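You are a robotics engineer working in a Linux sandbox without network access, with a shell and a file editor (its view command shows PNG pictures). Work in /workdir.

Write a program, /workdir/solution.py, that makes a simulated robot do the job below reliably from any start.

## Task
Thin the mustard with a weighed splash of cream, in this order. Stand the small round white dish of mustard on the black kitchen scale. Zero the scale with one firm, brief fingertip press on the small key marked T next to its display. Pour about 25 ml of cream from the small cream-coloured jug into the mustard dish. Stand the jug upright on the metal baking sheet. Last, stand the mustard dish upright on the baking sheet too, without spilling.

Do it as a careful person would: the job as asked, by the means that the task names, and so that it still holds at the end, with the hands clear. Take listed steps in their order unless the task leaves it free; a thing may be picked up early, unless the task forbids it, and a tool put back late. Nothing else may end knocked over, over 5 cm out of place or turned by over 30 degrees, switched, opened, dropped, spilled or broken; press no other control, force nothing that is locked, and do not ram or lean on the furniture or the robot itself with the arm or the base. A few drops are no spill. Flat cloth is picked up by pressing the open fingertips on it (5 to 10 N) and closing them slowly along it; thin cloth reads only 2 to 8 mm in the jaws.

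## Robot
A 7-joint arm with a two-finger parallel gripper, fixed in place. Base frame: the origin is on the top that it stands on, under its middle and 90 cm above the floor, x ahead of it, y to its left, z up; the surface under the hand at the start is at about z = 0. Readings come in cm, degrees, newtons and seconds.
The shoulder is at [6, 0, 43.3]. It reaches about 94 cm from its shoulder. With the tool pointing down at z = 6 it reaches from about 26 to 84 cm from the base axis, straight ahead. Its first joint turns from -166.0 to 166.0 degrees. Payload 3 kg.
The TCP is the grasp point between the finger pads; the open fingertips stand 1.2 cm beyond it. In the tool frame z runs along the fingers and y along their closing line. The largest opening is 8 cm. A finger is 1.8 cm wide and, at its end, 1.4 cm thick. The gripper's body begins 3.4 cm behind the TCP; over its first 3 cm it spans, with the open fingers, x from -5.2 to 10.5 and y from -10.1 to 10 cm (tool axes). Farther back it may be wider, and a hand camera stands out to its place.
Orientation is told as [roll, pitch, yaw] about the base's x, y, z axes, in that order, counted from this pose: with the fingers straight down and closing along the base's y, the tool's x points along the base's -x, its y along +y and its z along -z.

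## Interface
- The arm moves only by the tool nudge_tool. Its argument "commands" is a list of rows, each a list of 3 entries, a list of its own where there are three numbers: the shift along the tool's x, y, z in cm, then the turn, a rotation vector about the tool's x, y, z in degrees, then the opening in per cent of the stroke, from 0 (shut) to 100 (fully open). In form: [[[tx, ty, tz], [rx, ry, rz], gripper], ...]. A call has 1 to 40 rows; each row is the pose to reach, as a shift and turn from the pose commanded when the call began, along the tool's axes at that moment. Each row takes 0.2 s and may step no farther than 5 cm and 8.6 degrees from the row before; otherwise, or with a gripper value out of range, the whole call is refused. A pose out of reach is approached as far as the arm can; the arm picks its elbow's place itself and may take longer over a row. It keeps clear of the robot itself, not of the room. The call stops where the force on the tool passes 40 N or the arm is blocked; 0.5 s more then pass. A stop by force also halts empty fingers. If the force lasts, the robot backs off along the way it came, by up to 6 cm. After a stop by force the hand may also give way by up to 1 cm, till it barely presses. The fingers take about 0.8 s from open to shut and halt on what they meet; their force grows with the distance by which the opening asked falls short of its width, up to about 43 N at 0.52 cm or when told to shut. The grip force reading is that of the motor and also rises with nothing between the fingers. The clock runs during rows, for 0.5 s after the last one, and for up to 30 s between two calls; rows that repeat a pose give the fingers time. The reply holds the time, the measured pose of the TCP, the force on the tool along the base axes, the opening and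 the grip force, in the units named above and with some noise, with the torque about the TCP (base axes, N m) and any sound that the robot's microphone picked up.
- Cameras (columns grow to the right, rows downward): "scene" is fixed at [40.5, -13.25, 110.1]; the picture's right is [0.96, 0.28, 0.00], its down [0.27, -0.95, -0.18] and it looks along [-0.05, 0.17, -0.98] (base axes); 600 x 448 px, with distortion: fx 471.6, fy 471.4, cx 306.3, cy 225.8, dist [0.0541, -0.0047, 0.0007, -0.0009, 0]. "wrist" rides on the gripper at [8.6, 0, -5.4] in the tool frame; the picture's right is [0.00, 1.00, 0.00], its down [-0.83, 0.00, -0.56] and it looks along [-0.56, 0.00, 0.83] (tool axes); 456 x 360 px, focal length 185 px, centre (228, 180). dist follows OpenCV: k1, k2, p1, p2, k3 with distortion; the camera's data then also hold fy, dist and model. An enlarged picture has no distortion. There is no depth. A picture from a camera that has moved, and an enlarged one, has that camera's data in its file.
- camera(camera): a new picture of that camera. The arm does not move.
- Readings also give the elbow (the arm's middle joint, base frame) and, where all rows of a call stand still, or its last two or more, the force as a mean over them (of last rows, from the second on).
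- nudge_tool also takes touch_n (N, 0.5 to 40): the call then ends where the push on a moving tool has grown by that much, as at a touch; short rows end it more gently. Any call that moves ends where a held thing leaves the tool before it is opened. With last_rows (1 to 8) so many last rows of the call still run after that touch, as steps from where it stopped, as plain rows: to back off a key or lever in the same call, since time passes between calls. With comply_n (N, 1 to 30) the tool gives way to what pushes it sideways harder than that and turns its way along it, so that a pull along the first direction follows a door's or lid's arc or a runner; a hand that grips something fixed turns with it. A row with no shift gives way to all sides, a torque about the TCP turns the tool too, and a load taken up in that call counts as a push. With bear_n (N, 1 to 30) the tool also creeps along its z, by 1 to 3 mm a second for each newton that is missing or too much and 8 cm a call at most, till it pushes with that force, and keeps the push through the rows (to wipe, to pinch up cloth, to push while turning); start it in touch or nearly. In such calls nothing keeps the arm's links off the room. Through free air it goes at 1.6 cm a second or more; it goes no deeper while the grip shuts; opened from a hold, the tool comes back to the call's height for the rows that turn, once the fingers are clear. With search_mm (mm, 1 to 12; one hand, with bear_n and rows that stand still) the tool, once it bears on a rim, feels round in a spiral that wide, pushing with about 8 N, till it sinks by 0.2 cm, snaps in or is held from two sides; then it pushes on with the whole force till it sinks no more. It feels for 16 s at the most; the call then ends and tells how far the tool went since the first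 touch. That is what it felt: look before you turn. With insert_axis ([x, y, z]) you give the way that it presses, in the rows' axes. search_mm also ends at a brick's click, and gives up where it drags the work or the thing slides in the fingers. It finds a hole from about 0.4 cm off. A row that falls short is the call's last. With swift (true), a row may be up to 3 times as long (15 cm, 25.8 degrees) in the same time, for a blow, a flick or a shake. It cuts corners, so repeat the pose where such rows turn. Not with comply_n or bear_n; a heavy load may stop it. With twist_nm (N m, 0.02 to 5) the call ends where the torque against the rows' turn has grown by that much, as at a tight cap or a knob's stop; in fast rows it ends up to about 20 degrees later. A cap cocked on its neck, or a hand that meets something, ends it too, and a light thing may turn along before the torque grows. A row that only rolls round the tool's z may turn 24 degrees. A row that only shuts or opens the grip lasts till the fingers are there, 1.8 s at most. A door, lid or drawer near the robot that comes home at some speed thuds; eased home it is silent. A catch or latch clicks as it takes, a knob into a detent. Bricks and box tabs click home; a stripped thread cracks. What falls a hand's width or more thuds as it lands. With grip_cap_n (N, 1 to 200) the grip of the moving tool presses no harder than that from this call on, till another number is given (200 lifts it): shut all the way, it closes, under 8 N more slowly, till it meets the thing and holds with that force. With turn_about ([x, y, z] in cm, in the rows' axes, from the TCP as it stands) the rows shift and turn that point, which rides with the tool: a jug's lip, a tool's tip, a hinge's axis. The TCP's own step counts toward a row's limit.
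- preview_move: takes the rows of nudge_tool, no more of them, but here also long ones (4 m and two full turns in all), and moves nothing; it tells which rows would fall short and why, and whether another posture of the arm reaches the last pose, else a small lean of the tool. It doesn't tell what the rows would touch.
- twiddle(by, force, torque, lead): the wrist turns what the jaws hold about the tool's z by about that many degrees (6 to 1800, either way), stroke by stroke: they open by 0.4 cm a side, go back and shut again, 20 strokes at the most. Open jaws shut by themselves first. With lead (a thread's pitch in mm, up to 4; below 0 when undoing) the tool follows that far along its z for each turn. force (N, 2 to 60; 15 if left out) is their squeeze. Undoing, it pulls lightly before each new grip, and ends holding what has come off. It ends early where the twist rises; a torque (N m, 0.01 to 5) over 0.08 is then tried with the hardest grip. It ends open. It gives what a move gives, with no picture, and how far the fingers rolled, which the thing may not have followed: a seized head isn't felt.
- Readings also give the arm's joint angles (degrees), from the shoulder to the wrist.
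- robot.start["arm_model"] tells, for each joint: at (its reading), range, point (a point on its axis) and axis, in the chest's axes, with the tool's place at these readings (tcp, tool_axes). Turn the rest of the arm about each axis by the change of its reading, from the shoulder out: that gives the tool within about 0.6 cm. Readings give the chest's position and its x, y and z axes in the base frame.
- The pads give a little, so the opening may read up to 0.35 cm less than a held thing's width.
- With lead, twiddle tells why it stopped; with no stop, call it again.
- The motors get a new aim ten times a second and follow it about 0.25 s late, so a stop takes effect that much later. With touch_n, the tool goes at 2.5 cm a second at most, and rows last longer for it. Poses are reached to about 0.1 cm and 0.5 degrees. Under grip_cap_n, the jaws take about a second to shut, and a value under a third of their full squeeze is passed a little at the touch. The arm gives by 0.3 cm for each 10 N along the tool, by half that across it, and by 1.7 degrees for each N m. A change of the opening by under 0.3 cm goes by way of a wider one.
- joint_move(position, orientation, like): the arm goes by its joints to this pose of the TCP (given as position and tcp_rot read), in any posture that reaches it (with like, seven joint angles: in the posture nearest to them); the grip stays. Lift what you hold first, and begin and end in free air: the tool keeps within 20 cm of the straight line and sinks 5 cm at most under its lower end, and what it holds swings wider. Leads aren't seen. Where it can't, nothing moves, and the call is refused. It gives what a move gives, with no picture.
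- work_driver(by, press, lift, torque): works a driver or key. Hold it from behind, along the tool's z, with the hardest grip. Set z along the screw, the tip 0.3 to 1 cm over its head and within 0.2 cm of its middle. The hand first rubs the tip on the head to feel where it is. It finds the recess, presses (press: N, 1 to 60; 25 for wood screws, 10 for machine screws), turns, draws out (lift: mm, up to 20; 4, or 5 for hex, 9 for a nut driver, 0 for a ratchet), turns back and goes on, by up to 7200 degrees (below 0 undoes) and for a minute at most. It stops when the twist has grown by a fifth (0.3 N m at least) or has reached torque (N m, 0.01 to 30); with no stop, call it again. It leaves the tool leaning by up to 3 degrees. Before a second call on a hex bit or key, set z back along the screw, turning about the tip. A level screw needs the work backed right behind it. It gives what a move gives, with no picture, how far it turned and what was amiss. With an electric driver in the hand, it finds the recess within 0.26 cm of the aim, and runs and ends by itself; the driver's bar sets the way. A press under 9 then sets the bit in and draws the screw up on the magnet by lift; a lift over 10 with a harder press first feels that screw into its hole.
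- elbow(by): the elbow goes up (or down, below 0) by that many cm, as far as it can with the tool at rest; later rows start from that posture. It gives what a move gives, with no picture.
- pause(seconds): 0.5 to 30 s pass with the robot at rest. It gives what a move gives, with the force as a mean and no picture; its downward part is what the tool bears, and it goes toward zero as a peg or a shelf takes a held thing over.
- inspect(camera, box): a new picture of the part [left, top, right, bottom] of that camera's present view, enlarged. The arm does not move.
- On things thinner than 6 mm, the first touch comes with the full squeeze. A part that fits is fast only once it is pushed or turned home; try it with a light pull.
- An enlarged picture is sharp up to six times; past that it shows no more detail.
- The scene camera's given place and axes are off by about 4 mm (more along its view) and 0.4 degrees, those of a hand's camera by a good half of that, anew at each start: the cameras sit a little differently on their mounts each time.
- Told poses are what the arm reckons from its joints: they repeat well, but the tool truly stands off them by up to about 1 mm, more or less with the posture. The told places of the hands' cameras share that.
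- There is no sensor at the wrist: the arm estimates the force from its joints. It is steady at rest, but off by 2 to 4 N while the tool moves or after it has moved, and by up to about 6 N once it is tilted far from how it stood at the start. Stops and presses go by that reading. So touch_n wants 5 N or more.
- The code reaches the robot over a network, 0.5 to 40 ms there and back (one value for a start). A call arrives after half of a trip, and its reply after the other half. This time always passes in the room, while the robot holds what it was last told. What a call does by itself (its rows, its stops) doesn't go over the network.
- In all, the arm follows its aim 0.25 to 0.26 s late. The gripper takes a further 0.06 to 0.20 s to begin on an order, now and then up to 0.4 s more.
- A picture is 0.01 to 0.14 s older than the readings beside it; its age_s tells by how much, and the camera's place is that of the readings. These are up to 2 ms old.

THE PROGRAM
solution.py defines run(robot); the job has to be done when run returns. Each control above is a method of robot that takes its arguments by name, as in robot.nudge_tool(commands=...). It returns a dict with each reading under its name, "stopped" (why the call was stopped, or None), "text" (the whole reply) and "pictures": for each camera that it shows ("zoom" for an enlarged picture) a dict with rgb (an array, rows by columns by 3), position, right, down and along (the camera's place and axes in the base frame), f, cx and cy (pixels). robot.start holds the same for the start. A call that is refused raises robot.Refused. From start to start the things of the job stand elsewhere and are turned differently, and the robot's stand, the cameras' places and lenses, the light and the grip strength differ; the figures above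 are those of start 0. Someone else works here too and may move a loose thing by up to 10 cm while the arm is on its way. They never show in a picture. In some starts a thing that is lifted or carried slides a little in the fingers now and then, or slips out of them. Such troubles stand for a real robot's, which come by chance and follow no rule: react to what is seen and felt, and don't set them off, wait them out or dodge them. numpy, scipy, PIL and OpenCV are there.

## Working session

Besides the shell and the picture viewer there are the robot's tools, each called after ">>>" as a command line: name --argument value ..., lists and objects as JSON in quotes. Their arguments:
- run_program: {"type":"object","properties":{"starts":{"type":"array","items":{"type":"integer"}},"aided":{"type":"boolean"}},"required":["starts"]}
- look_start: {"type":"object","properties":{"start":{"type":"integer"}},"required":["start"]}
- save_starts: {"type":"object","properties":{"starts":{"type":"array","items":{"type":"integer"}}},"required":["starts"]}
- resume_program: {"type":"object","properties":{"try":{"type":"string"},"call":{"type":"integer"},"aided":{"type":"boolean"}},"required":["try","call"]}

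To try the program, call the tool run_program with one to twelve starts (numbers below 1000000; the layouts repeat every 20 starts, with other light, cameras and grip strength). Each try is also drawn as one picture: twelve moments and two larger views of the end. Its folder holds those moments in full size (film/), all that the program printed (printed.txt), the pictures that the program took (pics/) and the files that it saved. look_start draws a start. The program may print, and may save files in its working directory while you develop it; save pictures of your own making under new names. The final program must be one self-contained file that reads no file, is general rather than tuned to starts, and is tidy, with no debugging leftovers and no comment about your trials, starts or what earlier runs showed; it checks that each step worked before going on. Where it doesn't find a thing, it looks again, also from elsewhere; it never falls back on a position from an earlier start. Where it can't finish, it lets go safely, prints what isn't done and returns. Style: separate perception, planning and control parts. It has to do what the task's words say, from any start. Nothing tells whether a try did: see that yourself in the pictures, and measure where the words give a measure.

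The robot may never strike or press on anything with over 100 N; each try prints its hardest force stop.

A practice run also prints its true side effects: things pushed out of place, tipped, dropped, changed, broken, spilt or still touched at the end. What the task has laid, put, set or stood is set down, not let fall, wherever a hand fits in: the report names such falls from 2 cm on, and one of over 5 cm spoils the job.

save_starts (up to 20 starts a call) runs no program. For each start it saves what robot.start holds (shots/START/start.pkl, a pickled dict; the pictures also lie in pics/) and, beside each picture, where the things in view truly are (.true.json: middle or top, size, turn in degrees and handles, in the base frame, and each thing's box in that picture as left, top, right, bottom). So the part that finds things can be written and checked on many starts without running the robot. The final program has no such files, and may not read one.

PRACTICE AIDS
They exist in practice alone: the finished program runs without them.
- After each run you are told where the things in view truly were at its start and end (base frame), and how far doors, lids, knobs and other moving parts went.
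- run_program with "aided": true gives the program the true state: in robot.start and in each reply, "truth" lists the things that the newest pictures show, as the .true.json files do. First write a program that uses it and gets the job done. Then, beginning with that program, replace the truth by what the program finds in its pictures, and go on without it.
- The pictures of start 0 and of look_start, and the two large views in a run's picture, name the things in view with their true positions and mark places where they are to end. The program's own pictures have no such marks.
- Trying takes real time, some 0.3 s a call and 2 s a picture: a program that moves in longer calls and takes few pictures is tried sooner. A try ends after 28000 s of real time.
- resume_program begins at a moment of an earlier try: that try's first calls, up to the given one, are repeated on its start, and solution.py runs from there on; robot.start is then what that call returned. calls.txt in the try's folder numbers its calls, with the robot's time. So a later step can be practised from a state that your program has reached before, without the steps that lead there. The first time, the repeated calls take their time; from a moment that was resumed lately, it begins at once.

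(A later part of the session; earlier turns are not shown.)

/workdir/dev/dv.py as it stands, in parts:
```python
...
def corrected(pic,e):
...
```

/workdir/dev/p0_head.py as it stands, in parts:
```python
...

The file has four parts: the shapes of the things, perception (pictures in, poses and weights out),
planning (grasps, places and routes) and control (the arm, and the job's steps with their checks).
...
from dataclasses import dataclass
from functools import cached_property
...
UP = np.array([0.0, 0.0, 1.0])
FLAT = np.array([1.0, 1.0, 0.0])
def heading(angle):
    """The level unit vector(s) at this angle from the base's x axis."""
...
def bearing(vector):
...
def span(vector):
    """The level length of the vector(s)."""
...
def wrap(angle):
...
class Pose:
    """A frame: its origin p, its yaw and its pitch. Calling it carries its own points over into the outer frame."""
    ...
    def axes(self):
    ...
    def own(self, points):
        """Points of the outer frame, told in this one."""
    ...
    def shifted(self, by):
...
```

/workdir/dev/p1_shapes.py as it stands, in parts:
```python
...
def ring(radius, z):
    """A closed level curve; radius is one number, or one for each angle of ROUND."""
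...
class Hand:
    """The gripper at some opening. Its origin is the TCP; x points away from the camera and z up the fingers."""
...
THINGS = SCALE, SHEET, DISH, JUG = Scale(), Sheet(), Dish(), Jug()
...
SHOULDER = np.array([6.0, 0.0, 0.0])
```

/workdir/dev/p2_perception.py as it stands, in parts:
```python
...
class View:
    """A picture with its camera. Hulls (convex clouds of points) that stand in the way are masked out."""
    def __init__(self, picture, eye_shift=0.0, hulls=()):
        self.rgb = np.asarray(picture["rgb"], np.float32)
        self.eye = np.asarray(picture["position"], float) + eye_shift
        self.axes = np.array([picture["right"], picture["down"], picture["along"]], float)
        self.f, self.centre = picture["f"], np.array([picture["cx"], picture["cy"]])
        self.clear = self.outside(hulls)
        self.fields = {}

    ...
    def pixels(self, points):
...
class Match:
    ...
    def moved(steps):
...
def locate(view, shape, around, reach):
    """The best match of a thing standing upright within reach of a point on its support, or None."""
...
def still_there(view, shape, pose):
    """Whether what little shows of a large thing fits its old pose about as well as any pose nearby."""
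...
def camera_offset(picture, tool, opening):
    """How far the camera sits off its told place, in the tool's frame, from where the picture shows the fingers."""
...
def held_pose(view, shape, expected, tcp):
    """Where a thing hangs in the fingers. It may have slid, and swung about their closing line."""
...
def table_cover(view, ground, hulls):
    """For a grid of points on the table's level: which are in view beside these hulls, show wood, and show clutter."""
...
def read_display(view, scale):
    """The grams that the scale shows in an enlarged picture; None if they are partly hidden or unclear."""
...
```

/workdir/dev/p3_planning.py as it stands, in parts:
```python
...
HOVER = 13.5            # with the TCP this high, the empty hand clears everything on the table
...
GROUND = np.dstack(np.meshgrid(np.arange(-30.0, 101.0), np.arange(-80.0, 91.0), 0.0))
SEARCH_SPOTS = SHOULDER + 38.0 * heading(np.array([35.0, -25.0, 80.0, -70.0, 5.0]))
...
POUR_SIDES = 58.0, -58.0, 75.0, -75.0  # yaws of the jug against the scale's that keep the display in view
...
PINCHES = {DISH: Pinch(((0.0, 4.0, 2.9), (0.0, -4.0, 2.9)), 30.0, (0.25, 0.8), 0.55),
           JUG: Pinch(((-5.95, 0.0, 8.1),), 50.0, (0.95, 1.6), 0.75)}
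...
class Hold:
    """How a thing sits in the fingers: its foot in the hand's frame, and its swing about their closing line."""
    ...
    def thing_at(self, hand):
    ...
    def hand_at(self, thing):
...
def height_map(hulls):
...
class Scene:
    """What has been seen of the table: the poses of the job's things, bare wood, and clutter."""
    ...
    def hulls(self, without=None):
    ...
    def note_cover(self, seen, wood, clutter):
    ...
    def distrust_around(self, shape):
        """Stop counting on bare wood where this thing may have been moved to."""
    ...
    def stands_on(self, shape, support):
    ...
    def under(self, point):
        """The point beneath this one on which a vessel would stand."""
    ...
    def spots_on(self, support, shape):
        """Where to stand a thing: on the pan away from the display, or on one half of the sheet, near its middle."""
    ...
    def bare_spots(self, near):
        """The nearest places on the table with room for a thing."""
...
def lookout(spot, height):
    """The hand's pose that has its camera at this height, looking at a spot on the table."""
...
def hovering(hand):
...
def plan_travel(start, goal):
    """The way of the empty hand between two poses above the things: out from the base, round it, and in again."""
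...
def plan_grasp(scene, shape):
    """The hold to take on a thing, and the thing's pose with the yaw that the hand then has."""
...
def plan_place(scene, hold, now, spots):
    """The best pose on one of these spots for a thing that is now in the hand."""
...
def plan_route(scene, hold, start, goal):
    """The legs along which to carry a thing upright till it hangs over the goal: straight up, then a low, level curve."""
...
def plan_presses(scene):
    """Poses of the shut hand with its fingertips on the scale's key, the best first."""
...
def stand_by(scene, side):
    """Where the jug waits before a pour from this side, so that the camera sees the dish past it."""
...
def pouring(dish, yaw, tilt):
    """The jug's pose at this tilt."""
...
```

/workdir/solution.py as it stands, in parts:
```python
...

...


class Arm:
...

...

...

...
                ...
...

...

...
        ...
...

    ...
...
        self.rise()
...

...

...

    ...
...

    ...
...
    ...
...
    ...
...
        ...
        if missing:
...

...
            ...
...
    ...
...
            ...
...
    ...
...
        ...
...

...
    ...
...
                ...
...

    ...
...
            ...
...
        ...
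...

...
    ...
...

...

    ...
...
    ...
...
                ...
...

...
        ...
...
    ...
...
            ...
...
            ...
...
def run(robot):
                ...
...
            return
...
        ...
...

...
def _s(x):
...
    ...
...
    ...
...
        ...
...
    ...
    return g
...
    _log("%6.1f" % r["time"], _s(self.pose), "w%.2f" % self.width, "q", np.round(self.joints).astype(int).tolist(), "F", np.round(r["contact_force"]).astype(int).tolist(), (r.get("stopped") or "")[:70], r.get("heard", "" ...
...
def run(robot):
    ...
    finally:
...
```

```bash
cd /workdir && ls dev && sed -i 's/^POUR_HEIGHT = .*/POUR_HEIGHT = 12.5, 10.7, 8.6, 7.4, 6.6/' dev/p3_planning.py && cat > dev/p4_control.py <<'E'


# ---------------------------------------------------------------------------------------------------------------------
# Control. Any step that goes amiss raises Trouble; the job then frees the hand, looks again and takes up what is left.
# ---------------------------------------------------------------------------------------------------------------------

# Paces: top speeds in cm/s and degrees/s.
BRISK, STEADY, GENTLE, CREEP = (22.0, 38.0), (12.0, 30.0), (6.0, 15.0), (1.6, 5.0)
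ROW_TIME, ROWS_PER_CALL = 0.2, 40
TOOL_AXES = np.diag([-1.0, 1.0, -1.0])  # the robot's tool frame within the hand's frame used here

CREAM_GRAMS, CREAM_SLACK = 25, 2        # cream weighs about 1 g per ml
GRAMS_PER_DEGREE = 5.0                  # what more tilt yields once the cream runs
DRY_TILT, STEEPEST_TILT = 56.0, 88.0
MOST_TROUBLES = 12


class Trouble(Exception):
    """A step did not go as planned."""


class Arm:
    """Moves the hand through poses, and checks that it got there."""

    def __init__(self, robot):
        self.robot, self.grip = robot, 100.0
        self.take(robot.start)

    def take(self, reply):
        self.reply, self.width, self.joints = reply, reply["gripper_width"], reply["joint angles"]
        self.axes = Rotation.from_euler("xyz", reply["tcp_rot"], degrees=True).as_matrix()
        position, x, y = np.array(reply["position"], float), self.axes[:, 0], self.axes[:, 1]
        rough_yaw = bearing(position - SHOULDER) - self.joints[6]
        yaw = rough_yaw + wrap(bearing(y) - 90.0 - rough_yaw)
        self.pose = Pose(position, yaw, np.degrees(np.arctan2(-x[2], x @ heading(yaw))))

    def nudge(self, poses, **guards):
        """One call with a row for each pose; tells whether it was stopped."""
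        tool = self.axes @ TOOL_AXES
        rows = [[((pose.p - self.pose.p) @ tool).tolist(),
                 Rotation.from_matrix(tool.T @ pose.axes @ TOOL_AXES).as_rotvec(degrees=True).tolist(), self.grip]
                for pose in poses]
        self.take(self.robot.nudge_tool(commands=rows, **guards))
        return bool(self.reply["stopped"])

    def glide(self, poses, pace, **guards):
        """Go through the poses with an eased start and end; tells whether the arm was stopped on the way."""
        knots = np.array([[*pose.p, pose.yaw, pose.pitch] for pose in [self.pose, *poses]])
        steps = np.diff(knots, axis=0)
        times = np.maximum(np.linalg.norm(steps[:, :3], axis=1) / pace[0], np.linalg.norm(steps[:, 3:], axis=1) / pace[1])
        clock = np.r_[0.0, np.cumsum(times + 1e-6)]
        t = np.r_[np.linspace(0.0, 1.0, int(1.5 * clock[-1] / ROW_TIME) + 2)[1:], 1.0]
        eased = np.stack([np.interp(t * t * (3 - 2 * t) * clock[-1], clock, column) for column in knots.T], -1)
        rows = [Pose(values[:3], *values[3:]) for values in eased]
        return any(self.nudge(rows[k:k + ROWS_PER_CALL], **guards) for k in range(0, len(rows), ROWS_PER_CALL))

    def move(self, poses, pace, **guards):
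        if self.glide(poses, pace, **guards):
            raise Trouble(self.reply["stopped"])
        goal = poses[-1]
        if np.linalg.norm(goal.p - self.pose.p) > 0.8 or np.abs(goal.axes - self.pose.axes).max() > 0.06:
            raise Trouble("the arm fell short of its aim")

    def set_grip(self, opening):
        self.grip = opening
        self.take(self.robot.nudge_tool(commands=[[[0.0] * 3, [0.0] * 3, opening]]))

    def pause(self, seconds):
        self.take(self.robot.pause(seconds=seconds))

    def rise(self):
        if self.pose.p[2] < HOVER - 0.5:
            self.glide([Pose(self.pose.p * FLAT + HOVER * UP, self.pose.yaw, self.pose.pitch)], STEADY)

    def travel(self, goal, opening):
        """Take the empty hand to a pose above the things."""
        self.rise()
        self.grip = opening
        self.move(plan_travel(self.pose, goal), BRISK)

    def straighten(self):
        """High above the table, undo a sideways swing of the elbow that would bring the joints to their limits."""
        if abs(self.joints[2]) > 35.0:
            upright = [float(bearing(self.pose.p - SHOULDER)), 10.0, 0.0, 130.0, 0.0, 60.0, 0.0]
            with suppress(self.robot.Refused):
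                self.take(self.robot.joint_move(position=self.reply["position"], orientation=self.reply["tcp_rot"], like=upright))


class Camera:
    """Takes views with the wrist camera, with the hand masked out and the camera's place corrected."""

    def __init__(self, robot, arm):
        self.robot, self.arm = robot, arm
        self.offset, self.trust = np.zeros(3), 0.5
        self.first_view, self.first_hand = self.view_of(robot.start["pictures"]["wrist"]), arm.pose

    def view_of(self, picture, hulls=()):
        hand = self.arm.pose
        if self.arm.width > 7.5:
            offset, score = camera_offset(picture, hand, self.arm.width)
            if score > self.trust:
                self.offset, self.trust = offset, score
        return View(picture, hand.axes @ self.offset, [hand(hull) for hull in Hand(self.arm.width).hulls] + list(hulls))

    def view(self, hulls=()):
        return self.view_of(self.robot.camera(camera="wrist")["pictures"]["wrist"], hulls)

    def close_up(self, point, radius, hulls=()):
        """An enlarged view of what lies round a point, or None if the point is out of the picture."""
        corners = self.first_view.pixels(self.first_hand(self.arm.pose.own(point + ring(radius, 0.0))))
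        size = self.first_view.rgb.shape[1::-1]
        if np.any(corners.mean(0) < 0) or np.any(corners.mean(0) > size):
            return None
        frame = np.clip([corners.min(0), corners.max(0)], 0, size).astype(int).ravel().tolist()
        return self.view_of(self.robot.inspect(camera="wrist", box=frame)["pictures"]["zoom"], hulls)


class Worker:
    """The skills that the job is made of: looking, picking, carrying, setting down and reading the scale."""

    def __init__(self, robot):
        self.arm = Arm(robot)
        self.camera = Camera(robot, self.arm)
        self.scene = Scene()
        self.hold = None
        self.doubted = set()

    @property
    def load(self):
        """The pose of the held thing."""
        return self.hold.thing_at(self.arm.pose)

    def load_hulls(self):
        return [self.load(hull) for hull in self.hold.shape.hulls] if self.hold else []

    def find(self, view, shape, around, reach):
        """A thing's match in a view; a vessel is taken to stand on whatever lies beneath it."""
        support = self.scene.under if shape in PINCHES else (lambda point: point * FLAT)
        match = locate(view, shape, support(around), reach)
        if match and abs(support(match.pose.p)[2] - match.pose.p[2]) > 0.1:
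            match = locate(view, shape, support(match.pose.p), 3.0)
        return match

    def look_down(self, spot, height):
        self.arm.travel(lookout(spot, height), 100.0)
        self.arm.straighten()
        return self.camera.view()

    def survey(self):
        """Look over the whole table, from further places too while a thing is missing."""
        earlier, scores, views = self.scene.poses, {}, []
        self.scene.poses = {}
        for spot in SEARCH_SPOTS:
            views.append(self.look_down(spot, 52.0))
            for shape in THINGS:
                match = self.find(views[-1], shape, spot, 50.0)
                if match and match.score > scores.get(shape, 0.0):
                    known = shape in earlier and span(earlier[shape].p - match.pose.p) < 1.0
                    self.scene.poses[shape], scores[shape] = earlier[shape] if known else match.pose, match.score
            if len(views) > 1 and len(scores) == len(THINGS):
                break
        for view in views:
            self.scene.note_cover(*table_cover(view, GROUND, self.scene.hulls()))
        missing = [shape for shape in THINGS if shape not in scores]
        if missing:
            raise Lost("found no upright " + " and no ".join(shape.name for shape in missing))

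    def observe(self, *wanted):
        """Look down on these things to learn just where they are, and note any other thing in view that has moved."""
        view = self.look_down(self.scene.poses[wanted[0]].p, 38.0)
        for shape in THINGS:
            before = self.scene.poses[shape].p
            match = self.find(view, shape, before, 14.0)
            if match and (shape in wanted or match.score > 0.6 and span(match.pose.p - before) > 2.0):
                self.scene.poses[shape] = match.pose
            elif shape in wanted:
                raise Trouble(f"the {shape.name} is not where it was")
        self.scene.note_cover(*table_cover(view, GROUND, self.scene.hulls()))

    def confirm(self, shape):
        """Find a vessel again from where the hand is; it must not have moved."""
        before = self.scene.poses[shape]
        match = self.find(self.camera.view(self.load_hulls()), shape, before.p, 4.0)
        if not match or span(match.pose.p - before.p) > 1.5:
            raise Trouble(f"the {shape.name} is not where it was")
        return match.pose

    def pick(self, shape):
        self.observe(shape)
        hold, pose = plan_grasp(self.scene, shape)
        self.arm.travel(hovering(hold.hand_at(pose)), PINCHES[shape].opening)
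        seen = self.confirm(shape)
        hand = hold.hand_at(Pose(seen.p, pose.yaw + (wrap(seen.yaw - pose.yaw) if shape is JUG else 0.0)))
        self.arm.move([hovering(hand)], GENTLE)
        self.arm.move([hand], GENTLE, touch_n=9.0)
        self.arm.set_grip(0.0)
        thinnest, thickest = PINCHES[shape].widths
        if not thinnest < self.arm.width < thickest:
            self.arm.set_grip(PINCHES[shape].opening)
            raise Trouble(f"the fingers missed the {shape.name}")
        self.hold = hold

    def check_hold(self):
        """See whether the thing is still in the fingers, and how it hangs there."""
        shape, hand, expected = self.hold.shape, self.arm.pose, self.load
        if self.arm.width < 0.15:
            raise Trouble(f"the {shape.name} slipped out of the fingers")
        match = held_pose(self.camera.view(), shape, expected, hand.p)
        changed = np.linalg.norm(match.pose.p - expected.p) > 0.3 or abs(match.pose.pitch - expected.pitch) > 2.5
        if changed and match.score > 0.42:
            self.hold = Hold(shape, hand.own(match.pose.p), match.pose.pitch - hand.pitch)

    def move_load(self, poses, pace, most_looseness=np.inf):
        self.arm.move([self.hold.hand_at(pose) for pose in poses], pace)
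        self.check_hold()
        if self.hold.looseness > most_looseness:
            raise Trouble(f"the {self.hold.shape.name} has slid in the fingers")

    def carry(self, goal, most_looseness=np.inf):
        """Bring the held thing upright over the goal, leg by leg. On the last leg, a slide is put up with."""
        lift, *legs = plan_route(self.scene, self.hold, self.load, goal)
        self.move_load(lift, GENTLE)
        for leg in legs:
            self.move_load(leg, STEADY, np.inf if leg is legs[-1] else most_looseness)

    def set_down(self, goal):
        """Lower the held thing till it is felt and seen to stand, and let go."""
        for _ in range(3):
            self.move_load([goal.shifted(1.2 * UP)], GENTLE)
            touched = self.arm.glide([self.hold.hand_at(goal.shifted(-0.8 * UP))], CREEP, touch_n=6.0)
            self.check_hold()
            if touched and abs(self.load.pitch) < 5.0 and self.load.p[2] < goal.p[2] + 0.6:
                return self.release()
        raise Trouble(f"the {self.hold.shape.name} would not stand")

    def release(self):
        self.scene.poses[self.hold.shape] = Pose(self.scene.under(self.load.p), self.load.yaw)
        self.arm.set_grip(PINCHES[self.hold.shape].opening)
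        self.hold = None
        self.arm.rise()

    def stand_on(self, support, most_looseness=np.inf):
        """Stand the held thing on the scale or the sheet, and look whether it is there."""
        shape = self.hold.shape
        goal = plan_place(self.scene, self.hold, self.load, self.scene.spots_on(support, shape))
        self.carry(goal, most_looseness)
        if support not in self.doubted and not still_there(self.camera.view(self.load_hulls()), support, self.scene.poses[support]):
            self.doubted.add(support)
            self.scene.distrust_around(support)
            raise Trouble(f"the {support.name} is not where it was")
        self.set_down(goal)
        self.observe(support, shape)
        if not self.scene.stands_on(shape, support):
            raise Trouble(f"the {shape.name} is not on the {support.name}")

    def free_hand(self):
        """Set down whatever is in the fingers, on bare table if that can be done, and else right where it is."""
        spots = self.scene.bare_spots(self.arm.pose.p)
        if self.hold and self.arm.width > 0.15 and len(spots):
            with suppress(Trouble, self.arm.robot.Refused):
                goal = plan_place(self.scene, self.hold, self.load, spots)
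                self.carry(goal)
                self.set_down(goal)
        if self.hold and self.arm.width > 0.15:
            below = Pose(self.scene.under(self.load.p) - UP, self.load.yaw)
            self.arm.glide([self.hold.hand_at(below)], GENTLE, touch_n=6.0)
            self.release()
        self.hold = None
        self.arm.rise()

    def weigh(self):
        """The grams on the display once two readings in a row agree; None if it can't be read from here."""
        scale, readings = self.scene.poses[SCALE], []
        while len(readings) < 2 or readings[-1] != readings[-2] and len(readings) < 8:
            self.arm.pause(0.8)
            view = self.camera.close_up(scale(SCALE.display.middle), 4.5, self.load_hulls())
            readings.append(view and read_display(view, scale))
        return readings[-1]


class Lost(Exception):
    """A thing of the job is nowhere to be seen."""


class Job(Worker):
    """The steps of the job. Each starts from what has been seen, so it can be taken up again after a trouble."""

    def __init__(self, robot):
        super().__init__(robot)
        self.zeroed, self.cream = False, 0
        self.sides = list(POUR_SIDES)

    def steps_left(self):
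        poured = self.cream >= CREAM_GRAMS - CREAM_SLACK
        steps = [("stand the mustard dish on the scale", self.dish_to_scale, poured or self.scene.stands_on(DISH, SCALE)),
                 ("zero the scale", self.zero_scale, self.zeroed),
                 ("pour the cream", self.pour_cream, poured),
                 ("stand the jug on the baking sheet", self.jug_to_sheet, poured and self.scene.stands_on(JUG, SHEET)),
                 ("stand the dish on the baking sheet", self.dish_to_sheet, poured and self.scene.stands_on(DISH, SHEET))]
        return [(words, step) for words, step, done in steps if not done]

    def dish_to_scale(self):
        self.pick(DISH)
        self.stand_on(SCALE, 1.0)

    def weigh_over_key(self, presses):
        """The first of these pressing poses from above which the display can be read, and what it shows."""
        for hand in presses:
            self.arm.travel(hovering(hand), 0.0)
            grams = self.weigh()
            if grams is not None:
                return hand, grams
        raise Trouble("the display can't be read")

    def zero_scale(self):
        presses = plan_presses(self.scene)
        hand, grams = self.weigh_over_key(presses)
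        if grams != 0:
            self.arm.move([hand.shifted(0.8 * UP)], GENTLE, touch_n=9.0)
            heights = 0.5, 0.2, -0.1, -0.4, -0.7, -1.0, 0.3, 1.8
            self.arm.nudge([hand.shifted(height * UP) for height in heights], touch_n=6.0, last_rows=2)
            _, grams = self.weigh_over_key(presses[presses.index(hand):])
        if grams != 0:
            raise Trouble(f"the scale shows {grams} g after the press")
        self.zeroed = True

    def pour_cream(self):
        if not self.hold:
            self.pick(JUG)
        waiting = stand_by(self.scene, self.sides[0])
        self.carry(waiting, 1.0)
        try:
            dish = self.confirm(DISH).p
        except Trouble:
            self.scene.distrust_around(SCALE)
            raise

        def tilt_to(tilt, pace, most_looseness=np.inf):
            self.move_load([pouring(dish, waiting.yaw, t) for t in np.linspace(self.load.pitch, tilt, 8)[1:]], pace, most_looseness)

        self.move_load([pouring(dish, waiting.yaw, 0.0)], STEADY, 1.0)
        try:
            for tilt in (30.0, 48.0, DRY_TILT):
                tilt_to(tilt, GENTLE, 1.5)
            self.meter(dish, waiting.yaw)
        finally:
            if self.arm.width > 0.15:
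                tilt_to(45.0, GENTLE)
                tilt_to(0.0, GENTLE)

    def meter(self, dish, yaw):
        """Tilt the jug further in small steps, waiting for the scale after each, till the cream is in."""
        tilt = DRY_TILT
        while True:
            grams = self.weigh()
            if grams is None:
                self.sides.append(self.sides.pop(0))
                raise Trouble("the display can't be read")
            if grams < self.cream - CREAM_SLACK or tilt == DRY_TILT and grams > self.cream + 8:
                raise Trouble(f"the scale shows {grams} g, which is not what was poured")
            self.cream = grams
            if grams >= CREAM_GRAMS - 1:
                return
            if tilt > STEEPEST_TILT:
                raise Lost("no more cream comes out of the jug")
            tilt += np.clip(0.7 * (CREAM_GRAMS - grams) / GRAMS_PER_DEGREE, 0.3, 2.0)
            self.arm.move([self.hold.hand_at(pouring(dish, yaw, tilt))], CREEP)

    def jug_to_sheet(self):
        if not self.hold:
            self.pick(JUG)
        self.stand_on(SHEET)

    def dish_to_sheet(self):
        self.pick(DISH)
        self.stand_on(SHEET)
        self.observe(SHEET, DISH, JUG)


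def run(robot):
    job, last_trouble = Job(robot), None
    for _ in range(MOST_TROUBLES):
        try:
            job.free_hand()
            job.survey()
            while job.steps_left():
                job.steps_left()[0][1]()
            print(f"Done: {job.cream} g of cream is in the mustard; the jug and the dish stand on the baking sheet.")
            return
        except (Trouble, robot.Refused) as trouble:
            last_trouble = trouble
        except Lost as lost:
            last_trouble = lost
            break
    with suppress(robot.Refused):
        job.free_hand()
    print(f"Stopped, as {last_trouble}. Not done: " + "; ".join(words for words, _ in job.steps_left()) + ".")
E
sed -i 's/^from dataclasses import dataclass/from contextlib import suppress\nfrom dataclasses import dataclass/' dev/p0_head.py
cat > dev/debug.py <<'E'


# ---- development logging (not part of the final program)
import functools, time as _time, pickle as _pickle
_LOG = None
def _log(*a):
    global _LOG
    if _LOG is None: _LOG = open("log.txt", "w")
    print(*a, file=_LOG, flush=True)
def _s(x):
    if isinstance(x, Pose): return "P(%s y%.0f p%.0f)" % (np.round(x.p, 1).tolist(), x.yaw, x.pitch)
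    if isinstance(x, Match): return "M(%s s%.2f sh%.2f)" % (_s(x.pose), x.score, x.share)
    if isinstance(x, Hold): return "H(%s sw%.1f L%.2f)" % (np.round(x.foot, 2).tolist(), x.swing, x.looseness)
    if isinstance(x, View): return "view"
    if hasattr(x, "name"): return x.name
    if isinstance(x, np.ndarray): return str(np.round(x, 2).tolist()) if x.size < 5 else "array%s" % (x.shape,)
    if isinstance(x, (list, tuple)): return "[" + " ".join(map(_s, x)) + "]" if len(x) < 6 else "[%d.. %s]" % (len(x), _s(x[-1]))
    if isinstance(x, float): return "%.2f" % x
    return type(x).__name__ if isinstance(x, (Scene, Worker, Arm, dict)) else str(x)
def _wrap(f, before=False):
    @functools.wraps(f)
    def g(*a, **k):
        if before: _log(">>", f.__name__, *map(_s, a[1:]))
        try: r = f(*a, **k)
        except (Trouble, Lost) as e:
            if not getattr(e, "told", 0): _log("!! TROUBLE", f.__name__, e); print("trouble:", f.__name__, str(e)[:100])
            e.told = 1; raise
        except Exception as e:
            if not getattr(e, "told", 0): _log("!! ERROR", f.__name__, repr(e)); print("error:", f.__name__, repr(e)[:200])
            e.told = 1; raise
        if not before: _log("     ", f.__name__, *map(_s, a), "->", _s(r))
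        return r
    return g
for _n in "locate still_there held_pose read_display camera_offset plan_grasp plan_place plan_route".split(): globals()[_n] = _wrap(globals()[_n])
for _c, _ns in ((Worker, "survey observe confirm pick carry set_down release stand_on free_hand weigh"), (Job, "dish_to_scale zero_scale pour_cream meter jug_to_sheet dish_to_sheet")):
    for _n in _ns.split(): setattr(_c, _n, _wrap(getattr(_c, _n), True))
_take = Arm.take
def _take2(self, r):
    _take(self, r)
    _log("%6.1f" % r["time"], _s(self.pose), "w%.2f" % self.width, "q", np.round(self.joints).astype(int).tolist(), "F", np.round(r["contact_force"]).astype(int).tolist(), (r.get("stopped") or "")[:70], r.get("heard", ""))
Arm.take = _take2
_view_of = Camera.view_of; _N = [0]; _STATE = []
def _view_of2(self, picture, hulls=()):
    v = _view_of(self, picture, hulls); _log("   pic", _N[0]); _N[0] += 1
    _STATE.append(dict(hand=(self.arm.pose.p, self.arm.pose.yaw, self.arm.pose.pitch), width=self.arm.width, offset=self.offset, hulls=list(hulls)))
    return v
Camera.view_of = _view_of2
_ch = Worker.check_hold
def _ch2(self):
    h = self.hold; _ch(self)
    if self.hold is not h: _log("   HOLD", _s(self.hold))
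Worker.check_hold = _ch2
_nc = Scene.note_cover; _MAPS = []
def _nc2(self, *a):
    _nc(self, *a); _MAPS.append((self.bare.copy(), self.clutter.copy(), height_map(self.hulls()).astype(np.float16)))
Scene.note_cover = _nc2
_run = run
def run(robot):
    t = _time.process_time()
    try: _run(robot)
    finally:
        _pickle.dump(dict(state=_STATE, maps=_MAPS), open("state.pkl", "wb")); _log("cpu %.0f" % (_time.process_time() - t))
E
cat > dev/build.sh <<'E'
#!/bin/bash
cd /workdir; cat dev/p0_head.py dev/p1_shapes.py dev/p2_perception.py dev/p3_planning.py dev/p4_control.py > solution.py
[ "$1" = final ] || cat dev/debug.py >> solution.py
python3 -c "import ast;ast.parse(open('/workdir/solution.py').read())" && wc -l solution.py
E
chmod +x dev/build.sh; dev/build.sh; python3 -c "
import sys; sys.dont_write_bytecode=True
import solution as s, numpy as np
for sp in s.SEARCH_SPOTS: print(s._s(s.lookout(sp,52.)))
for r in (25,40,55,72): print(s._s(s.lookout(np.array([6.+r,0,0]),38.)))
"
```

```text
aided1.py
cal0.npy
digits.py
dv.py
ev.py
kin.py
labels.pkl
lib0.py
mont.py
off.pkl
p0_head.py
p1_shapes.py
p2_perception.py
p3_planning.py
rects.pkl
shapefit.py
t_close.py
t_hand.py
truth.py
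vis.py
1224 solution.py
P([36.4, 21.3, 43.2] y35 p28)
P([39.6, -15.7, 43.2] y-25 p28)
P([12.4, 36.5, 43.2] y80 p28)
P([18.7, -34.8, 43.2] y-70 p28)
P([42.9, 3.2, 43.2] y5 p28)
P([38.8, 0.0, 28.2] y0 p42)
P([45.4, 0.0, 29.4] y0 p25)
P([59.6, 0.0, 29.5] y0 p24)
P([62.4, 0.0, 32.2] y0 p2)
```

>>> run_program --starts '[36,26]'

```text
start 36: the program ran to its end; ended at 211 s after 159 calls; force stops 0; side effects: none; picture: runs/009_start36/film.png
truly, at the start (base frame, cm): mustard dish middle [58.3, 32.7, 1.6], turned -96.0 degrees; kitchen scale pan top [54.8, 17.0, 1.8], turned -90.0 degrees; kitchen scale tare button middle [44.4, 11.5, 1.9], slid to -0.0 (shut 0.0, open 0.2); milk jug middle [27.0, 38.7, 5.0], turned -118.0 degrees; baking sheet top [48.5, -9.5, 0.4], turned 0.0 degrees; baking sheet middle [48.5, -9.5, 0.9], turned 0.0 degrees; whisk middle [25.0, -10.5, 2.7], turned -87.0 degrees; kitchen scale middle [53.0, 17.0, 0.9], turned -90.0 degrees; tongs middle [18.9, -11.2, 1.5], turned -92.0 degrees; teaspoon middle [22.5, 7.0, 0.7], turned -2.0 degrees; spoon middle [24.5, 11.5, 0.9], turned 6.0 degrees
truly, at the end (base frame, cm): mustard dish middle [40.3, -9.4, 2.0], turned -130.0 degrees; kitchen scale pan top [54.8, 17.0, 1.8], turned -90.0 degrees; kitchen scale tare button middle [44.4, 11.5, 1.9], slid to -0.0 (shut 0.0, open 0.2); milk jug middle [55.0, -7.9, 5.4], turned -122.0 degrees; baking sheet top [48.5, -9.5, 0.4], turned 0.0 degrees; baking sheet middle [48.5, -9.5, 0.9], turned 0.0 degrees; whisk middle [25.0, -10.5, 2.7], turned -87.0 degrees; kitchen scale middle [53.0, 17.0, 0.9], turned -90.0 degrees; tongs middle [18.9, -11.2, 1.5], turned -92.0 degrees; teaspoon middle [22.5, 7.0, 0.7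], turned -2.0 degrees; spoon middle [24.5, 11.5, 0.9], turned 6.0 degrees
truly, parts that move: kitchen scale tare button slides from 0 (shut) to 2 (open) mm: -0 at the start, -0 to -0 on the way, -0 at the end
Done: 26 g of cream is in the mustard; the jug and the dish stand on the baking sheet.

start 26: the program ran to its end; ended at 665 s after 370 calls; force stops 0; side effects: none; picture: runs/009_start26/film.png
truly, at the start (base frame, cm): mustard dish middle [56.3, -8.6, 1.6], turned 167.0 degrees; kitchen scale pan top [50.8, -26.7, 1.8], turned -135.0 degrees; kitchen scale tare button middle [39.5, -23.3, 1.9], slid to -0.0 (shut 0.0, open 0.2); milk jug middle [25.0, 14.5, 5.0], turned 108.0 degrees; baking sheet top [27.6, -41.0, 0.4], turned -45.0 degrees; small glass bowl middle [61.7, 17.3, 2.3], turned -135.0 degrees; rectangular dish middle [72.5, 34.0, 3.4], turned -135.0 degrees; spoon middle [25.5, -9.2, 0.9], turned -39.0 degrees
truly, at the end (base frame, cm): mustard dish middle [52.1, -28.0, 3.4], turned 163.0 degrees; kitchen scale pan top [50.8, -26.7, 1.8], turned -135.0 degrees; kitchen scale tare button middle [39.5, -23.3, 1.9], slid to -0.0 (shut 0.0, open 0.2); milk jug middle [48.1, 3.5, 5.0], turned -167.0 degrees; baking sheet top [27.6, -41.0, 0.4], turned -45.0 degrees; spoon middle [25.5, -9.2, 0.9], turned -39.0 degrees; small glass bowl middle [61.7, 17.3, 2.3], turned -135.0 degrees; teaspoon middle [20.9, -11.0, 0.7], turned -47.0 degrees; kitchen scale middle [49.5, -25.4, 0.9], turned -135.0 degrees; zucchini stick middle [83.4, -4.1, 1.9], turned -155.0 degrees; whisk middle [10.3, -25.1, 2.7], turned -132.0 degrees; rectangular dish middle [72.5, 34.0, 3.4], turned -135.0 degrees
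truly, parts that move: kitchen scale tare button slides from 0 (shut) to 2 (open) mm: -0 at the start, -0 to -0 on the way, -0 at the end
trouble: confirm the mustard dish is not where it was
trouble: confirm the mustard dish is not where it was
trouble: confirm the mustard dish is not where it was
trouble: confirm the mustard dish is not where it was
trouble: confirm the mustard dish is not where it was
trouble: confirm the mustard dish is not where it was
trouble: confirm the mustard dish is not where it was
trouble: confirm the mustard dish is not where it was
trouble: carry stopped in row 7: the held thing left the tool; the commanded pose is now the measured one
trouble: confirm the mustard dish is not where it was
trouble: pick the fingers missed the jug
trouble: confirm the mustard dish is not where it was
Stopped, as the mustard dish is not where it was. Not done: pour the cream; stand the jug on the baking sheet; stand the dish on the baking sheet.
```

```bash
cd /workdir; cut -c1-190 runs/009_start36/log.txt | grep -v camera_offset | head -230
```

```text
   0.0 P([47.6, -9.4, 33.2] y-0 p0) w8.00 q [7, -13, -20, 148, -6, 44, -8] F [0, 0, 0]  
   pic 0
>> free_hand
>> survey
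   3.3 P([36.4, 21.3, 43.2] y35 p28) w8.00 q [29, -13, 6, 130, 1, 90, -1] F [1, 2, -1]  
   pic 1
      locate view scale [37.13, 21.8, 0.0] 50.00 -> M(P([52.9, 16.7, 0.0] y0 p0) s0.88 sh0.89)
      locate view baking sheet [37.13, 21.8, 0.0] 50.00 -> M(P([48.2, -9.6, 0.0] y-0 p0) s0.66 sh1.00)
      locate view mustard dish [37.13, 21.8, 0.0] 50.00 -> M(P([58.5, 32.3, 0.0] y0 p0) s0.74 sh1.00)
      locate view jug [37.13, 21.8, 0.0] 50.00 -> M(P([27.5, 40.2, 0.0] y64 p0) s0.60 sh1.00)
  10.7 P([39.6, -15.7, 43.3] y-25 p28) w8.00 q [-1, -14, -22, 130, -4, 90, 4] F [-1, 2, -1]  
   pic 2
      locate view scale [40.44, -16.06, 0.0] 50.00 -> M(P([52.7, 17.0, 0.0] y-1 p0) s0.73 sh1.00)
      locate view baking sheet [40.44, -16.06, 0.0] 50.00 -> M(P([48.0, -9.4, 0.0] y0 p0) s0.82 sh0.92)
      locate view mustard dish [40.44, -16.06, 0.4] 50.00 -> None
      locate view jug [40.44, -16.06, 0.4] 50.00 -> None
>> dish_to_scale
>> pick mustard dish
>> observe mustard dish
  18.6 P([52.8, 28.8, 30.4] y31 p15) w8.00 q [30, 17, 2, 114, 0, 64, 1] F [0, 2, 0]  
   pic 3
      locate view scale [52.89, 16.7, 0.0] 14.00 -> M(P([52.9, 16.8, 0.0] y-0 p0) s0.89 sh1.00)
      locate view baking sheet [47.99, -9.38, 0.0] 14.00 -> None
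      locate view mustard dish [58.45, 32.35, 0.0] 14.00 -> M(P([58.6, 32.4, 0.0] y0 p0) s0.69 sh1.00)
      locate view jug [27.46, 40.19, 0.0] 14.00 -> M(P([27.7, 40.3, 0.0] y62 p0) s0.76 sh0.86)
      plan_grasp Scene mustard dish -> [H([-0.0, -4.0, -2.9] sw0.0 L0.00) P([58.6, 32.4, 0.0] y40 p0)]
  22.4 P([55.9, 35.4, 13.5] y40 p0) w2.36 q [32, 38, 4, 112, -4, 31, -2] F [0, 0, 0]  
>> confirm mustard dish
   pic 4
      locate view mustard dish [58.56, 32.37, 0.0] 4.00 -> M(P([58.3, 32.5, 0.0] y0 p0) s0.73 sh1.00)
  23.4 P([55.8, 35.6, 13.5] y40 p0) w2.36 q [32, 38, 4, 112, -4, 31, -2] F [1, 0, 0]  
  28.8 P([55.8, 35.7, 2.9] y40 p0) w2.36 q [33, 53, 2, 105, -6, 23, -1] F [0, 0, 0]  
  29.7 P([55.8, 35.7, 2.8] y40 p0) w0.55 q [33, 53, 2, 105, -6, 23, -1] F [0, 1, 2]  
>> stand_on scale 1.00
      plan_place Scene H([-0.0, -4.0, -2.9] sw0.0 L0.00) P([58.4, 32.6, -0.1] y40 p0) [[56.69, 16.71, 1.8]] -> P([56.7, 16.7, 1.8] y40 p0)
>> carry P([56.7, 16.7, 1.8] y40 p0) 1.00
      plan_route Scene H([-0.0, -4.0, -2.9] sw0.0 L0.00) P([58.4, 32.6, -0.1] y40 p0) P([56.7, 16.7, 1.8] y40 p0) -> [[P([58.4, 32.6, 4.4] y40 p0)] [40.. P([56.7, 16.7, 4.4] y40 p0)]]
  31.7 P([55.8, 35.6, 7.4] y40 p-0) w0.55 q [32, 46, 3, 109, -5, 25, -1] F [1, 0, -2]  
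   pic 5
      held_pose view mustard dish P([58.4, 32.6, 4.5] y40 p-0) [55.76, 35.65, 7.41] -> M(P([58.2, 32.6, 4.6] y40 p0) s0.84 sh0.81)
  34.9 P([54.1, 19.8, 7.2] y40 p0) w0.55 q [18, 38, 3, 128, -7, 14, -13] F [1, 0, 0]  
   pic 6
      held_pose view mustard dish P([56.6, 16.7, 4.3] y40 p0) [54.06, 19.78, 7.21] -> M(P([56.5, 16.7, 4.5] y38 p0) s0.88 sh0.80)
   pic 7
      still_there view scale P([52.9, 16.7, 0.0] y0 p0) -> True
>> set_down P([56.7, 16.7, 1.8] y40 p0)
  37.0 P([54.1, 19.7, 5.9] y40 p-0) w0.55 q [19, 40, 2, 127, -7, 12, -12] F [0, 0, -1]  
   pic 8
      held_pose view mustard dish P([56.7, 16.7, 3.0] y40 p-0) [54.11, 19.71, 5.94] -> M(P([56.6, 16.6, 3.2] y38 p0) s0.89 sh0.81)
  39.8 P([54.2, 19.9, 4.6] y40 p0) w0.55 q [19, 42, 2, 126, -8, 12, -12] F [1, 1, 0] stopped in row 9: the force on the tool changed by as much as was aske 
   pic 9
      held_pose view mustard dish P([56.7, 16.8, 1.7] y40 p0) [54.16, 19.89, 4.59] -> M(P([56.6, 16.8, 1.9] y40 p0) s0.90 sh0.81)
>> release
  41.1 P([54.1, 19.8, 4.6] y40 p0) w2.35 q [19, 42, 2, 126, -8, 12, -12] F [2, 1, 0]  
  43.0 P([54.1, 19.8, 13.4] y40 p0) w2.35 q [17, 28, 5, 131, -6, 21, -14] F [0, 0, -1]  
>> observe scale mustard dish
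  45.4 P([52.3, 16.4, 29.4] y20 p25) w8.00 q [17, 15, 3, 118, 0, 73, 0] F [0, 3, 0]  
   pic 10
      locate view scale [52.89, 16.7, 0.0] 14.00 -> M(P([52.9, 16.8, 0.0] y-0 p0) s0.89 sh1.00)
      locate view baking sheet [47.99, -9.38, 0.0] 14.00 -> M(P([49.0, -9.7, 0.0] y0 p0) s0.61 sh0.91)
      locate view mustard dish [56.73, 16.82, 1.8] 14.00 -> M(P([56.8, 16.5, 1.8] y0 p0) s0.68 sh1.00)
      locate view jug [27.46, 40.19, 0.0] 14.00 -> M(P([27.6, 40.3, 0.0] y61 p0) s0.78 sh0.87)
>> zero_scale
  49.5 P([44.2, 11.3, 13.5] y-0 p0) w0.00 q [17, 17, -1, 154, 1, 8, 16] F [1, 1, 0]  
>> weigh
  50.9 P([44.2, 11.3, 13.5] y-0 p0) w0.00 q [17, 17, -1, 154, 1, 8, 16] F [1, 1, 0]  
   pic 11
      read_display view P([52.9, 16.8, 0.0] y-0 p0) -> 99
  52.3 P([44.2, 11.3, 13.5] y-0 p0) w0.00 q [17, 17, -1, 154, 1, 8, 16] F [1, 1, 0]  
   pic 12
      read_display view P([52.9, 16.8, 0.0] y-0 p0) -> 99
  57.2 P([44.2, 11.3, 4.1] y-0 p0) w0.00 q [17, 37, 0, 147, 1, -4, 16] F [0, 1, 0]  
  59.7 P([44.3, 11.3, 5.9] y-0 p-0) w0.00 q [17, 33, 0, 149, 1, -2, 16] F [1, 0, -1]  click
  61.5 P([44.2, 11.3, 13.5] y-0 p0) w0.00 q [18, 17, -1, 154, 1, 8, 16] F [1, 0, -1]  
  62.6 P([44.4, 11.3, 13.5] y-0 p0) w0.00 q [17, 17, 0, 154, 2, 8, 15] F [0, 0, 0]  
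>> weigh
  64.0 P([44.3, 11.3, 13.5] y-0 p0) w0.00 q [17, 17, 0, 154, 2, 8, 15] F [1, 1, 0]  
   pic 13
      read_display view P([52.9, 16.8, 0.0] y-0 p0) -> 0
  65.4 P([44.3, 11.3, 13.5] y-0 p0) w0.00 q [17, 17, 0, 154, 2, 8, 15] F [1, 1, 0]  
   pic 14
      read_display view P([52.9, 16.8, 0.0] y-0 p0) -> 0
>> pour_cream
>> pick jug
>> observe jug
  69.2 P([27.1, 39.6, 29.4] y62 p25) w7.99 q [38, 9, 24, 127, -4, 70, 3] F [2, 2, 0]  
   pic 15
      locate view scale [52.86, 16.8, 0.0] 14.00 -> M(P([53.0, 16.7, 0.0] y-0 p0) s0.68 sh0.87)
      locate view baking sheet [47.99, -9.38, 0.0] 14.00 -> None
      locate view mustard dish [56.83, 16.47, 1.8] 14.00 -> M(P([56.9, 16.7, 1.8] y0 p0) s0.78 sh0.86)
      locate view jug [27.46, 40.19, 0.0] 14.00 -> M(P([27.9, 40.1, 0.0] y62 p0) s0.72 sh1.00)
      plan_grasp Scene jug -> [H([5.95, -0.0, -8.1] sw0.0 L0.00) P([27.9, 40.1, 0.0] y62 p0)]
  73.5 P([25.1, 34.8, 13.5] y62 p0) w3.99 q [44, 18, 12, 154, -24, 10, 17] F [0, 1, 1]  
>> confirm jug
   pic 16
      locate view jug [27.89, 40.14, 0.0] 4.00 -> M(P([28.0, 40.3, 0.0] y62 p0) s0.67 sh0.90)
  74.8 P([25.1, 35.0, 13.5] y62 p0) w3.99 q [44, 18, 12, 153, -24, 10, 17] F [0, 0, 0]  
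  77.9 P([25.2, 35.0, 8.1] y62 p0) w3.99 q [53, 29, 2, 149, -29, 2, 22] F [1, 1, 1]  
  79.0 P([25.2, 35.0, 8.1] y62 p-0) w1.27 q [53, 29, 2, 149, -29, 2, 22] F [0, 1, 0]  
>> carry P([42.0, 11.6, 1.8] y58 p0) 1.00
      plan_route Scene H([5.95, -0.0, -8.1] sw0.0 L0.00) P([28.0, 40.3, -0.0] y62 p-0) P([42.0, 11.6, 1.8] y58 p0) -> [[P([28.0, 40.3, 4.4] y62 p0)] [21.. P([35.4, 31.9, 4.4] y60 p0)] [11.. 
  81.0 P([25.2, 35.0, 12.5] y62 p0) w1.27 q [45, 20, 10, 152, -25, 9, 18] F [0, 0, -3]  
   pic 17
      held_pose view jug P([28.0, 40.2, 4.4] y62 p0) [25.24, 34.99, 12.5] -> M(P([28.0, 40.1, 4.4] y62 p-0) s0.61 sh0.43)
  84.0 P([32.4, 26.8, 12.4] y60 p-0) w1.27 q [31, 19, 8, 156, -27, 6, 6] F [1, 0, -3]  
   pic 18
      held_pose view jug P([35.4, 32.0, 4.3] y60 p-0) [32.44, 26.81, 12.43] -> M(P([35.4, 31.8, 4.4] y60 p-1) s0.61 sh0.43)
  86.7 P([36.1, 16.5, 12.5] y59 p-0) w1.25 q [16, 16, 5, 162, -30, 2, -8] F [1, 1, -4]  
   pic 19
      held_pose view jug P([39.2, 21.6, 4.4] y59 p-0) [36.09, 16.51, 12.5] -> M(P([38.9, 20.9, 4.1] y58 p3) s0.67 sh0.52)
   HOLD H([5.23, -0.14, -8.44] sw3.6 L0.32)
  89.2 P([38.8, 6.8, 12.5] y58 p-4) w1.25 q [-4, 17, 5, 163, -37, -3, -21] F [1, 1, -3]  
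   pic 20
      held_pose view jug P([42.0, 11.6, 4.4] y58 p0) [38.8, 6.78, 12.51] -> M(P([42.0, 11.5, 4.3] y57 p1) s0.63 sh0.53)
>> confirm mustard dish
   pic 21
      locate view mustard dish [56.83, 16.47, 1.8] 4.00 -> M(P([56.9, 16.8, 1.8] y0 p0) s0.80 sh0.58)
  92.0 P([46.8, 1.0, 12.5] y58 p-4) w1.25 q [-26, 23, 19, 151, -33, 7, -34] F [0, 0, -2]  
   pic 22
      held_pose view jug P([50.0, 5.8, 4.4] y58 p0) [46.82, 0.99, 12.51] -> M(P([49.9, 5.7, 4.5] y58 p-1) s0.67 sh0.52)
  96.1 P([49.6, 5.3, 15.7] y58 p26) w1.25 q [-6, 23, 17, 134, -35, 49, -18] F [2, 3, -3]  
   pic 23
      held_pose view jug P([50.2, 6.0, 5.8] y58 p30) [49.55, 5.26, 15.66] -> M(P([50.1, 6.0, 5.8] y57 p30) s0.62 sh0.52)
  99.3 P([51.6, 8.7, 16.3] y58 p44) w1.25 q [5, 34, 16, 116, -35, 75, -14] F [0, 3, -3]  
   pic 24
      held_pose view jug P([50.6, 6.8, 6.6] y58 p48) [51.58, 8.73, 16.28] -> M(P([50.5, 6.8, 6.6] y57 p49) s0.64 sh0.53)
 101.5 P([52.7, 10.3, 16.1] y58 p52) w1.25 q [9, 41, 15, 106, -35, 86, -13] F [1, 4, -3]  
   pic 25
      held_pose view jug P([51.0, 7.3, 6.8] y58 p56) [52.74, 10.34, 16.13] -> M(P([50.9, 7.3, 6.9] y57 p57) s0.58 sh0.51)
>> meter [56.91, 16.83, 1.8] 57.99
>> weigh
 103.3 P([52.7, 10.3, 16.1] y58 p52) w1.25 q [9, 41, 15, 106, -35, 86, -13] F [1, 4, -3]  
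   pic 26
      read_display view P([52.9, 16.8, 0.0] y-0 p0) -> 0
 104.8 P([52.7, 10.3, 16.1] y58 p52) w1.25 q [9, 41, 15, 106, -35, 86, -13] F [1, 4, -3]  
   pic 27
      read_display view P([52.9, 16.8, 0.0] y-0 p0) -> 0
 106.3 P([53.0, 10.7, 16.1] y58 p54) w1.25 q [10, 42, 15, 104, -35, 88, -13] F [2, 6, -4]  
>> weigh
 107.6 P([53.0, 10.7, 16.1] y58 p54) w1.25 q [10, 42, 15, 104, -35, 88, -13] F [2, 5, -3]  
   pic 28
      read_display view P([52.9, 16.8, 0.0] y-0 p0) -> 0
 109.0 P([53.0, 10.7, 16.1] y58 p54) w1.25 q [10, 42, 15, 104, -35, 88, -13] F [2, 5, -3]  
   pic 29
      read_display view P([52.9, 16.8, 0.0] y-0 p0) -> 0
 110.5 P([53.1, 11.1, 16.0] y58 p56) w1.25 q [12, 44, 14, 101, -35, 91, -14] F [2, 5, -4]  
>> weigh
 111.8 P([53.1, 11.1, 16.0] y58 p57) w1.25 q [12, 44, 14, 101, -35, 91, -14] F [2, 5, -4]  
   pic 30
      read_display view P([52.9, 16.8, 0.0] y-0 p0) -> 0
 113.3 P([53.1, 11.1, 16.0] y58 p57) w1.25 q [12, 44, 14, 101, -35, 91, -14] F [2, 5, -4]  
   pic 31
      read_display view P([52.9, 16.8, 0.0] y-0 p0) -> 0
 114.7 P([53.3, 11.3, 16.0] y58 p58) w1.25 q [13, 45, 14, 99, -36, 94, -13] F [2, 6, -4]  
>> weigh
 116.1 P([53.3, 11.3, 16.0] y58 p58) w1.25 q [13, 45, 14, 99, -36, 94, -13] F [2, 6, -4]  
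   pic 32
      read_display view P([52.9, 16.8, 0.0] y-0 p0) -> 0
 117.5 P([53.3, 11.3, 16.0] y58 p58) w1.25 q [13, 45, 14, 99, -36, 94, -13] F [2, 6, -4]  
   pic 33
      read_display view P([52.9, 16.8, 0.0] y-0 p0) -> 2
 119.0 P([53.3, 11.3, 16.0] y58 p58) w1.25 q [13, 45, 14, 99, -36, 94, -13] F [2, 7, -4]  
   pic 34
      read_display view P([52.9, 16.8, 0.0] y-0 p0) -> 2
 120.7 P([53.4, 11.5, 16.2] y58 p60) w1.25 q [14, 47, 14, 97, -35, 96, -14] F [2, 7, -4]  
>> weigh
 122.0 P([53.4, 11.5, 16.2] y58 p60) w1.25 q [14, 47, 14, 97, -35, 96, -14] F [2, 7, -4]  
   pic 35
      read_display view P([52.9, 16.8, 0.0] y-0 p0) -> 7
 123.4 P([53.4, 11.5, 16.2] y58 p60) w1.25 q [14, 47, 14, 97, -35, 96, -14] F [2, 7, -4]  
   pic 36
      read_display view P([52.9, 16.8, 0.0] y-0 p0) -> 9
 124.9 P([53.4, 11.5, 16.2] y58 p60) w1.25 q [14, 47, 14, 97, -35, 96, -14] F [2, 7, -4]  
   pic 37
      read_display view P([52.9, 16.8, 0.0] y-0 p0) -> 10
 126.3 P([53.4, 11.5, 16.2] y58 p60) w1.25 q [14, 47, 14, 97, -35, 96, -14] F [2, 7, -4]  
   pic 38
      read_display view P([52.9, 16.8, 0.0] y-0 p0) -> 11
 127.8 P([53.4, 11.5, 16.2] y58 p60) w1.25 q [14, 47, 14, 97, -35, 96, -14] F [2, 7, -4]  
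   pic 39
      read_display view P([52.9, 16.8, 0.0] y-0 p0) -> 12
 129.2 P([53.4, 11.5, 16.2] y58 p60) w1.25 q [14, 47, 14, 97, -35, 96, -14] F [2, 7, -4]  
   pic 40
      read_display view P([52.9, 16.8, 0.0] y-0 p0) -> 13
 130.7 P([53.4, 11.5, 16.2] y58 p60) w1.25 q [14, 47, 14, 97, -35, 96, -14] F [2, 7, -5]  
   pic 41
      read_display view P([52.9, 16.8, 0.0] y-0 p0) -> 13
 132.2 P([53.6, 11.8, 16.4] y58 p62) w1.25 q [14, 48, 13, 95, -36, 99, -14] F [3, 6, -4]  
>> weigh
 133.5 P([53.6, 11.8, 16.4] y58 p62) w1.25 q [14, 48, 13, 95, -36, 99, -14] F [3, 6, -4]  
   pic 42
      read_display view P([52.9, 16.8, 0.0] y-0 p0) -> 17
 135.0 P([53.6, 11.8, 16.4] y58 p62) w1.25 q [14, 48, 13, 95, -36, 99, -14] F [3, 6, -4]  
   pic 43
      read_display view P([52.9, 16.8, 0.0] y-0 p0) -> 19
 136.4 P([53.6, 11.8, 16.4] y58 p62) w1.25 q [14, 48, 13, 95, -36, 99, -14] F [3, 6, -4]  
   pic 44
      read_display view P([52.9, 16.8, 0.0] y-0 p0) -> 19
 137.7 P([53.7, 11.9, 16.5] y58 p63) w1.25 q [15, 49, 13, 94, -35, 100, -14] F [2, 6, -4]  
>> weigh
 139.1 P([53.6, 11.8, 16.4] y58 p63) w1.25 q [15, 49, 13, 94, -35, 100, -14] F [2, 6, -4]  
   pic 45
      read_display view P([52.9, 16.8, 0.0] y-0 p0) -> 22
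 140.5 P([53.6, 11.8, 16.4] y58 p63) w1.25 q [15, 49, 13, 94, -35, 100, -14] F [2, 6, -4]  
   pic 46
      read_display view P([52.9, 16.8, 0.0] y-0 p0) -> 23
 142.0 P([53.6, 11.8, 16.4] y58 p63) w1.25 q [15, 49, 13, 94, -35, 100, -14] F [2, 6, -4]  
   pic 47
      read_display view P([52.9, 16.8, 0.0] y-0 p0) -> 24
 143.4 P([53.6, 11.8, 16.4] y58 p63) w1.25 q [15, 49, 13, 94, -35, 100, -14] F [3, 6, -4]  
   pic 48
      read_display view P([52.9, 16.8, 0.0] y-0 p0) -> 25
 144.9 P([53.6, 11.8, 16.4] y58 p63) w1.25 q [15, 49, 13, 94, -35, 100, -14] F [3, 6, -4]  
   pic 49
      read_display view P([52.9, 16.8, 0.0] y-0 p0) -> 26
 146.3 P([53.6, 11.8, 16.4] y58 p63) w1.25 q [15, 49, 13, 94, -35, 100, -14] F [3, 6, -4]  
   pic 50
      read_display view P([52.9, 16.8, 0.0] y-0 p0) -> 26
 149.4 P([51.2, 8.0, 16.3] y58 p41) w1.25 q [3, 32, 16, 119, -35, 70, -15] F [2, 4, -3]  
   pic 51
      held_pose view jug P([50.5, 6.5, 6.5] y58 p45) [51.24, 8.0, 16.26] -> M(P([50.4, 6.5, 6.6] y58 p45) s0.62 sh0.51)
 155.2 P([46.9, 1.0, 12.5] y58 p-4) w1.25 q [-25, 22, 18, 151, -32, 6, -35] F [2, 0, -2]  
   pic 52
      held_pose view jug P([50.1, 5.8, 4.4] y58 p-0) [46.9, 1.0, 12.48] -> M(P([50.0, 5.8, 4.4] y58 p0) s0.66 sh0.53)
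>> jug_to_sheet
>> stand_on baking sheet
      plan_place Scene H([5.23, -0.14, -8.44] sw3.6 L0.32) P([50.1, 5.8, 4.4] y58 p-0) array(6, 3) -> P([56.0, -6.4, 0.4] y58 p0)
>> carry P([56.0, -6.4, 0.4] y58 p0) inf
      plan_route Scene H([5.23, -0.14, -8.44] sw3.6 L0.32) P([50.1, 5.8, 4.4] y58 p-0) P([56.0, -6.4, 0.4] y58 p0) -> [[P([50.1, 5.8, 4.4] y58 p0)] [40.. P([56.0, -6.4, 4.4] y58 p0)]]
 156.6 P([46.9, 1.0, 12.5] y58 p-4) w1.25 q [-25, 22, 18, 151, -32, 6, -35] F [2, 0, -2]  
```

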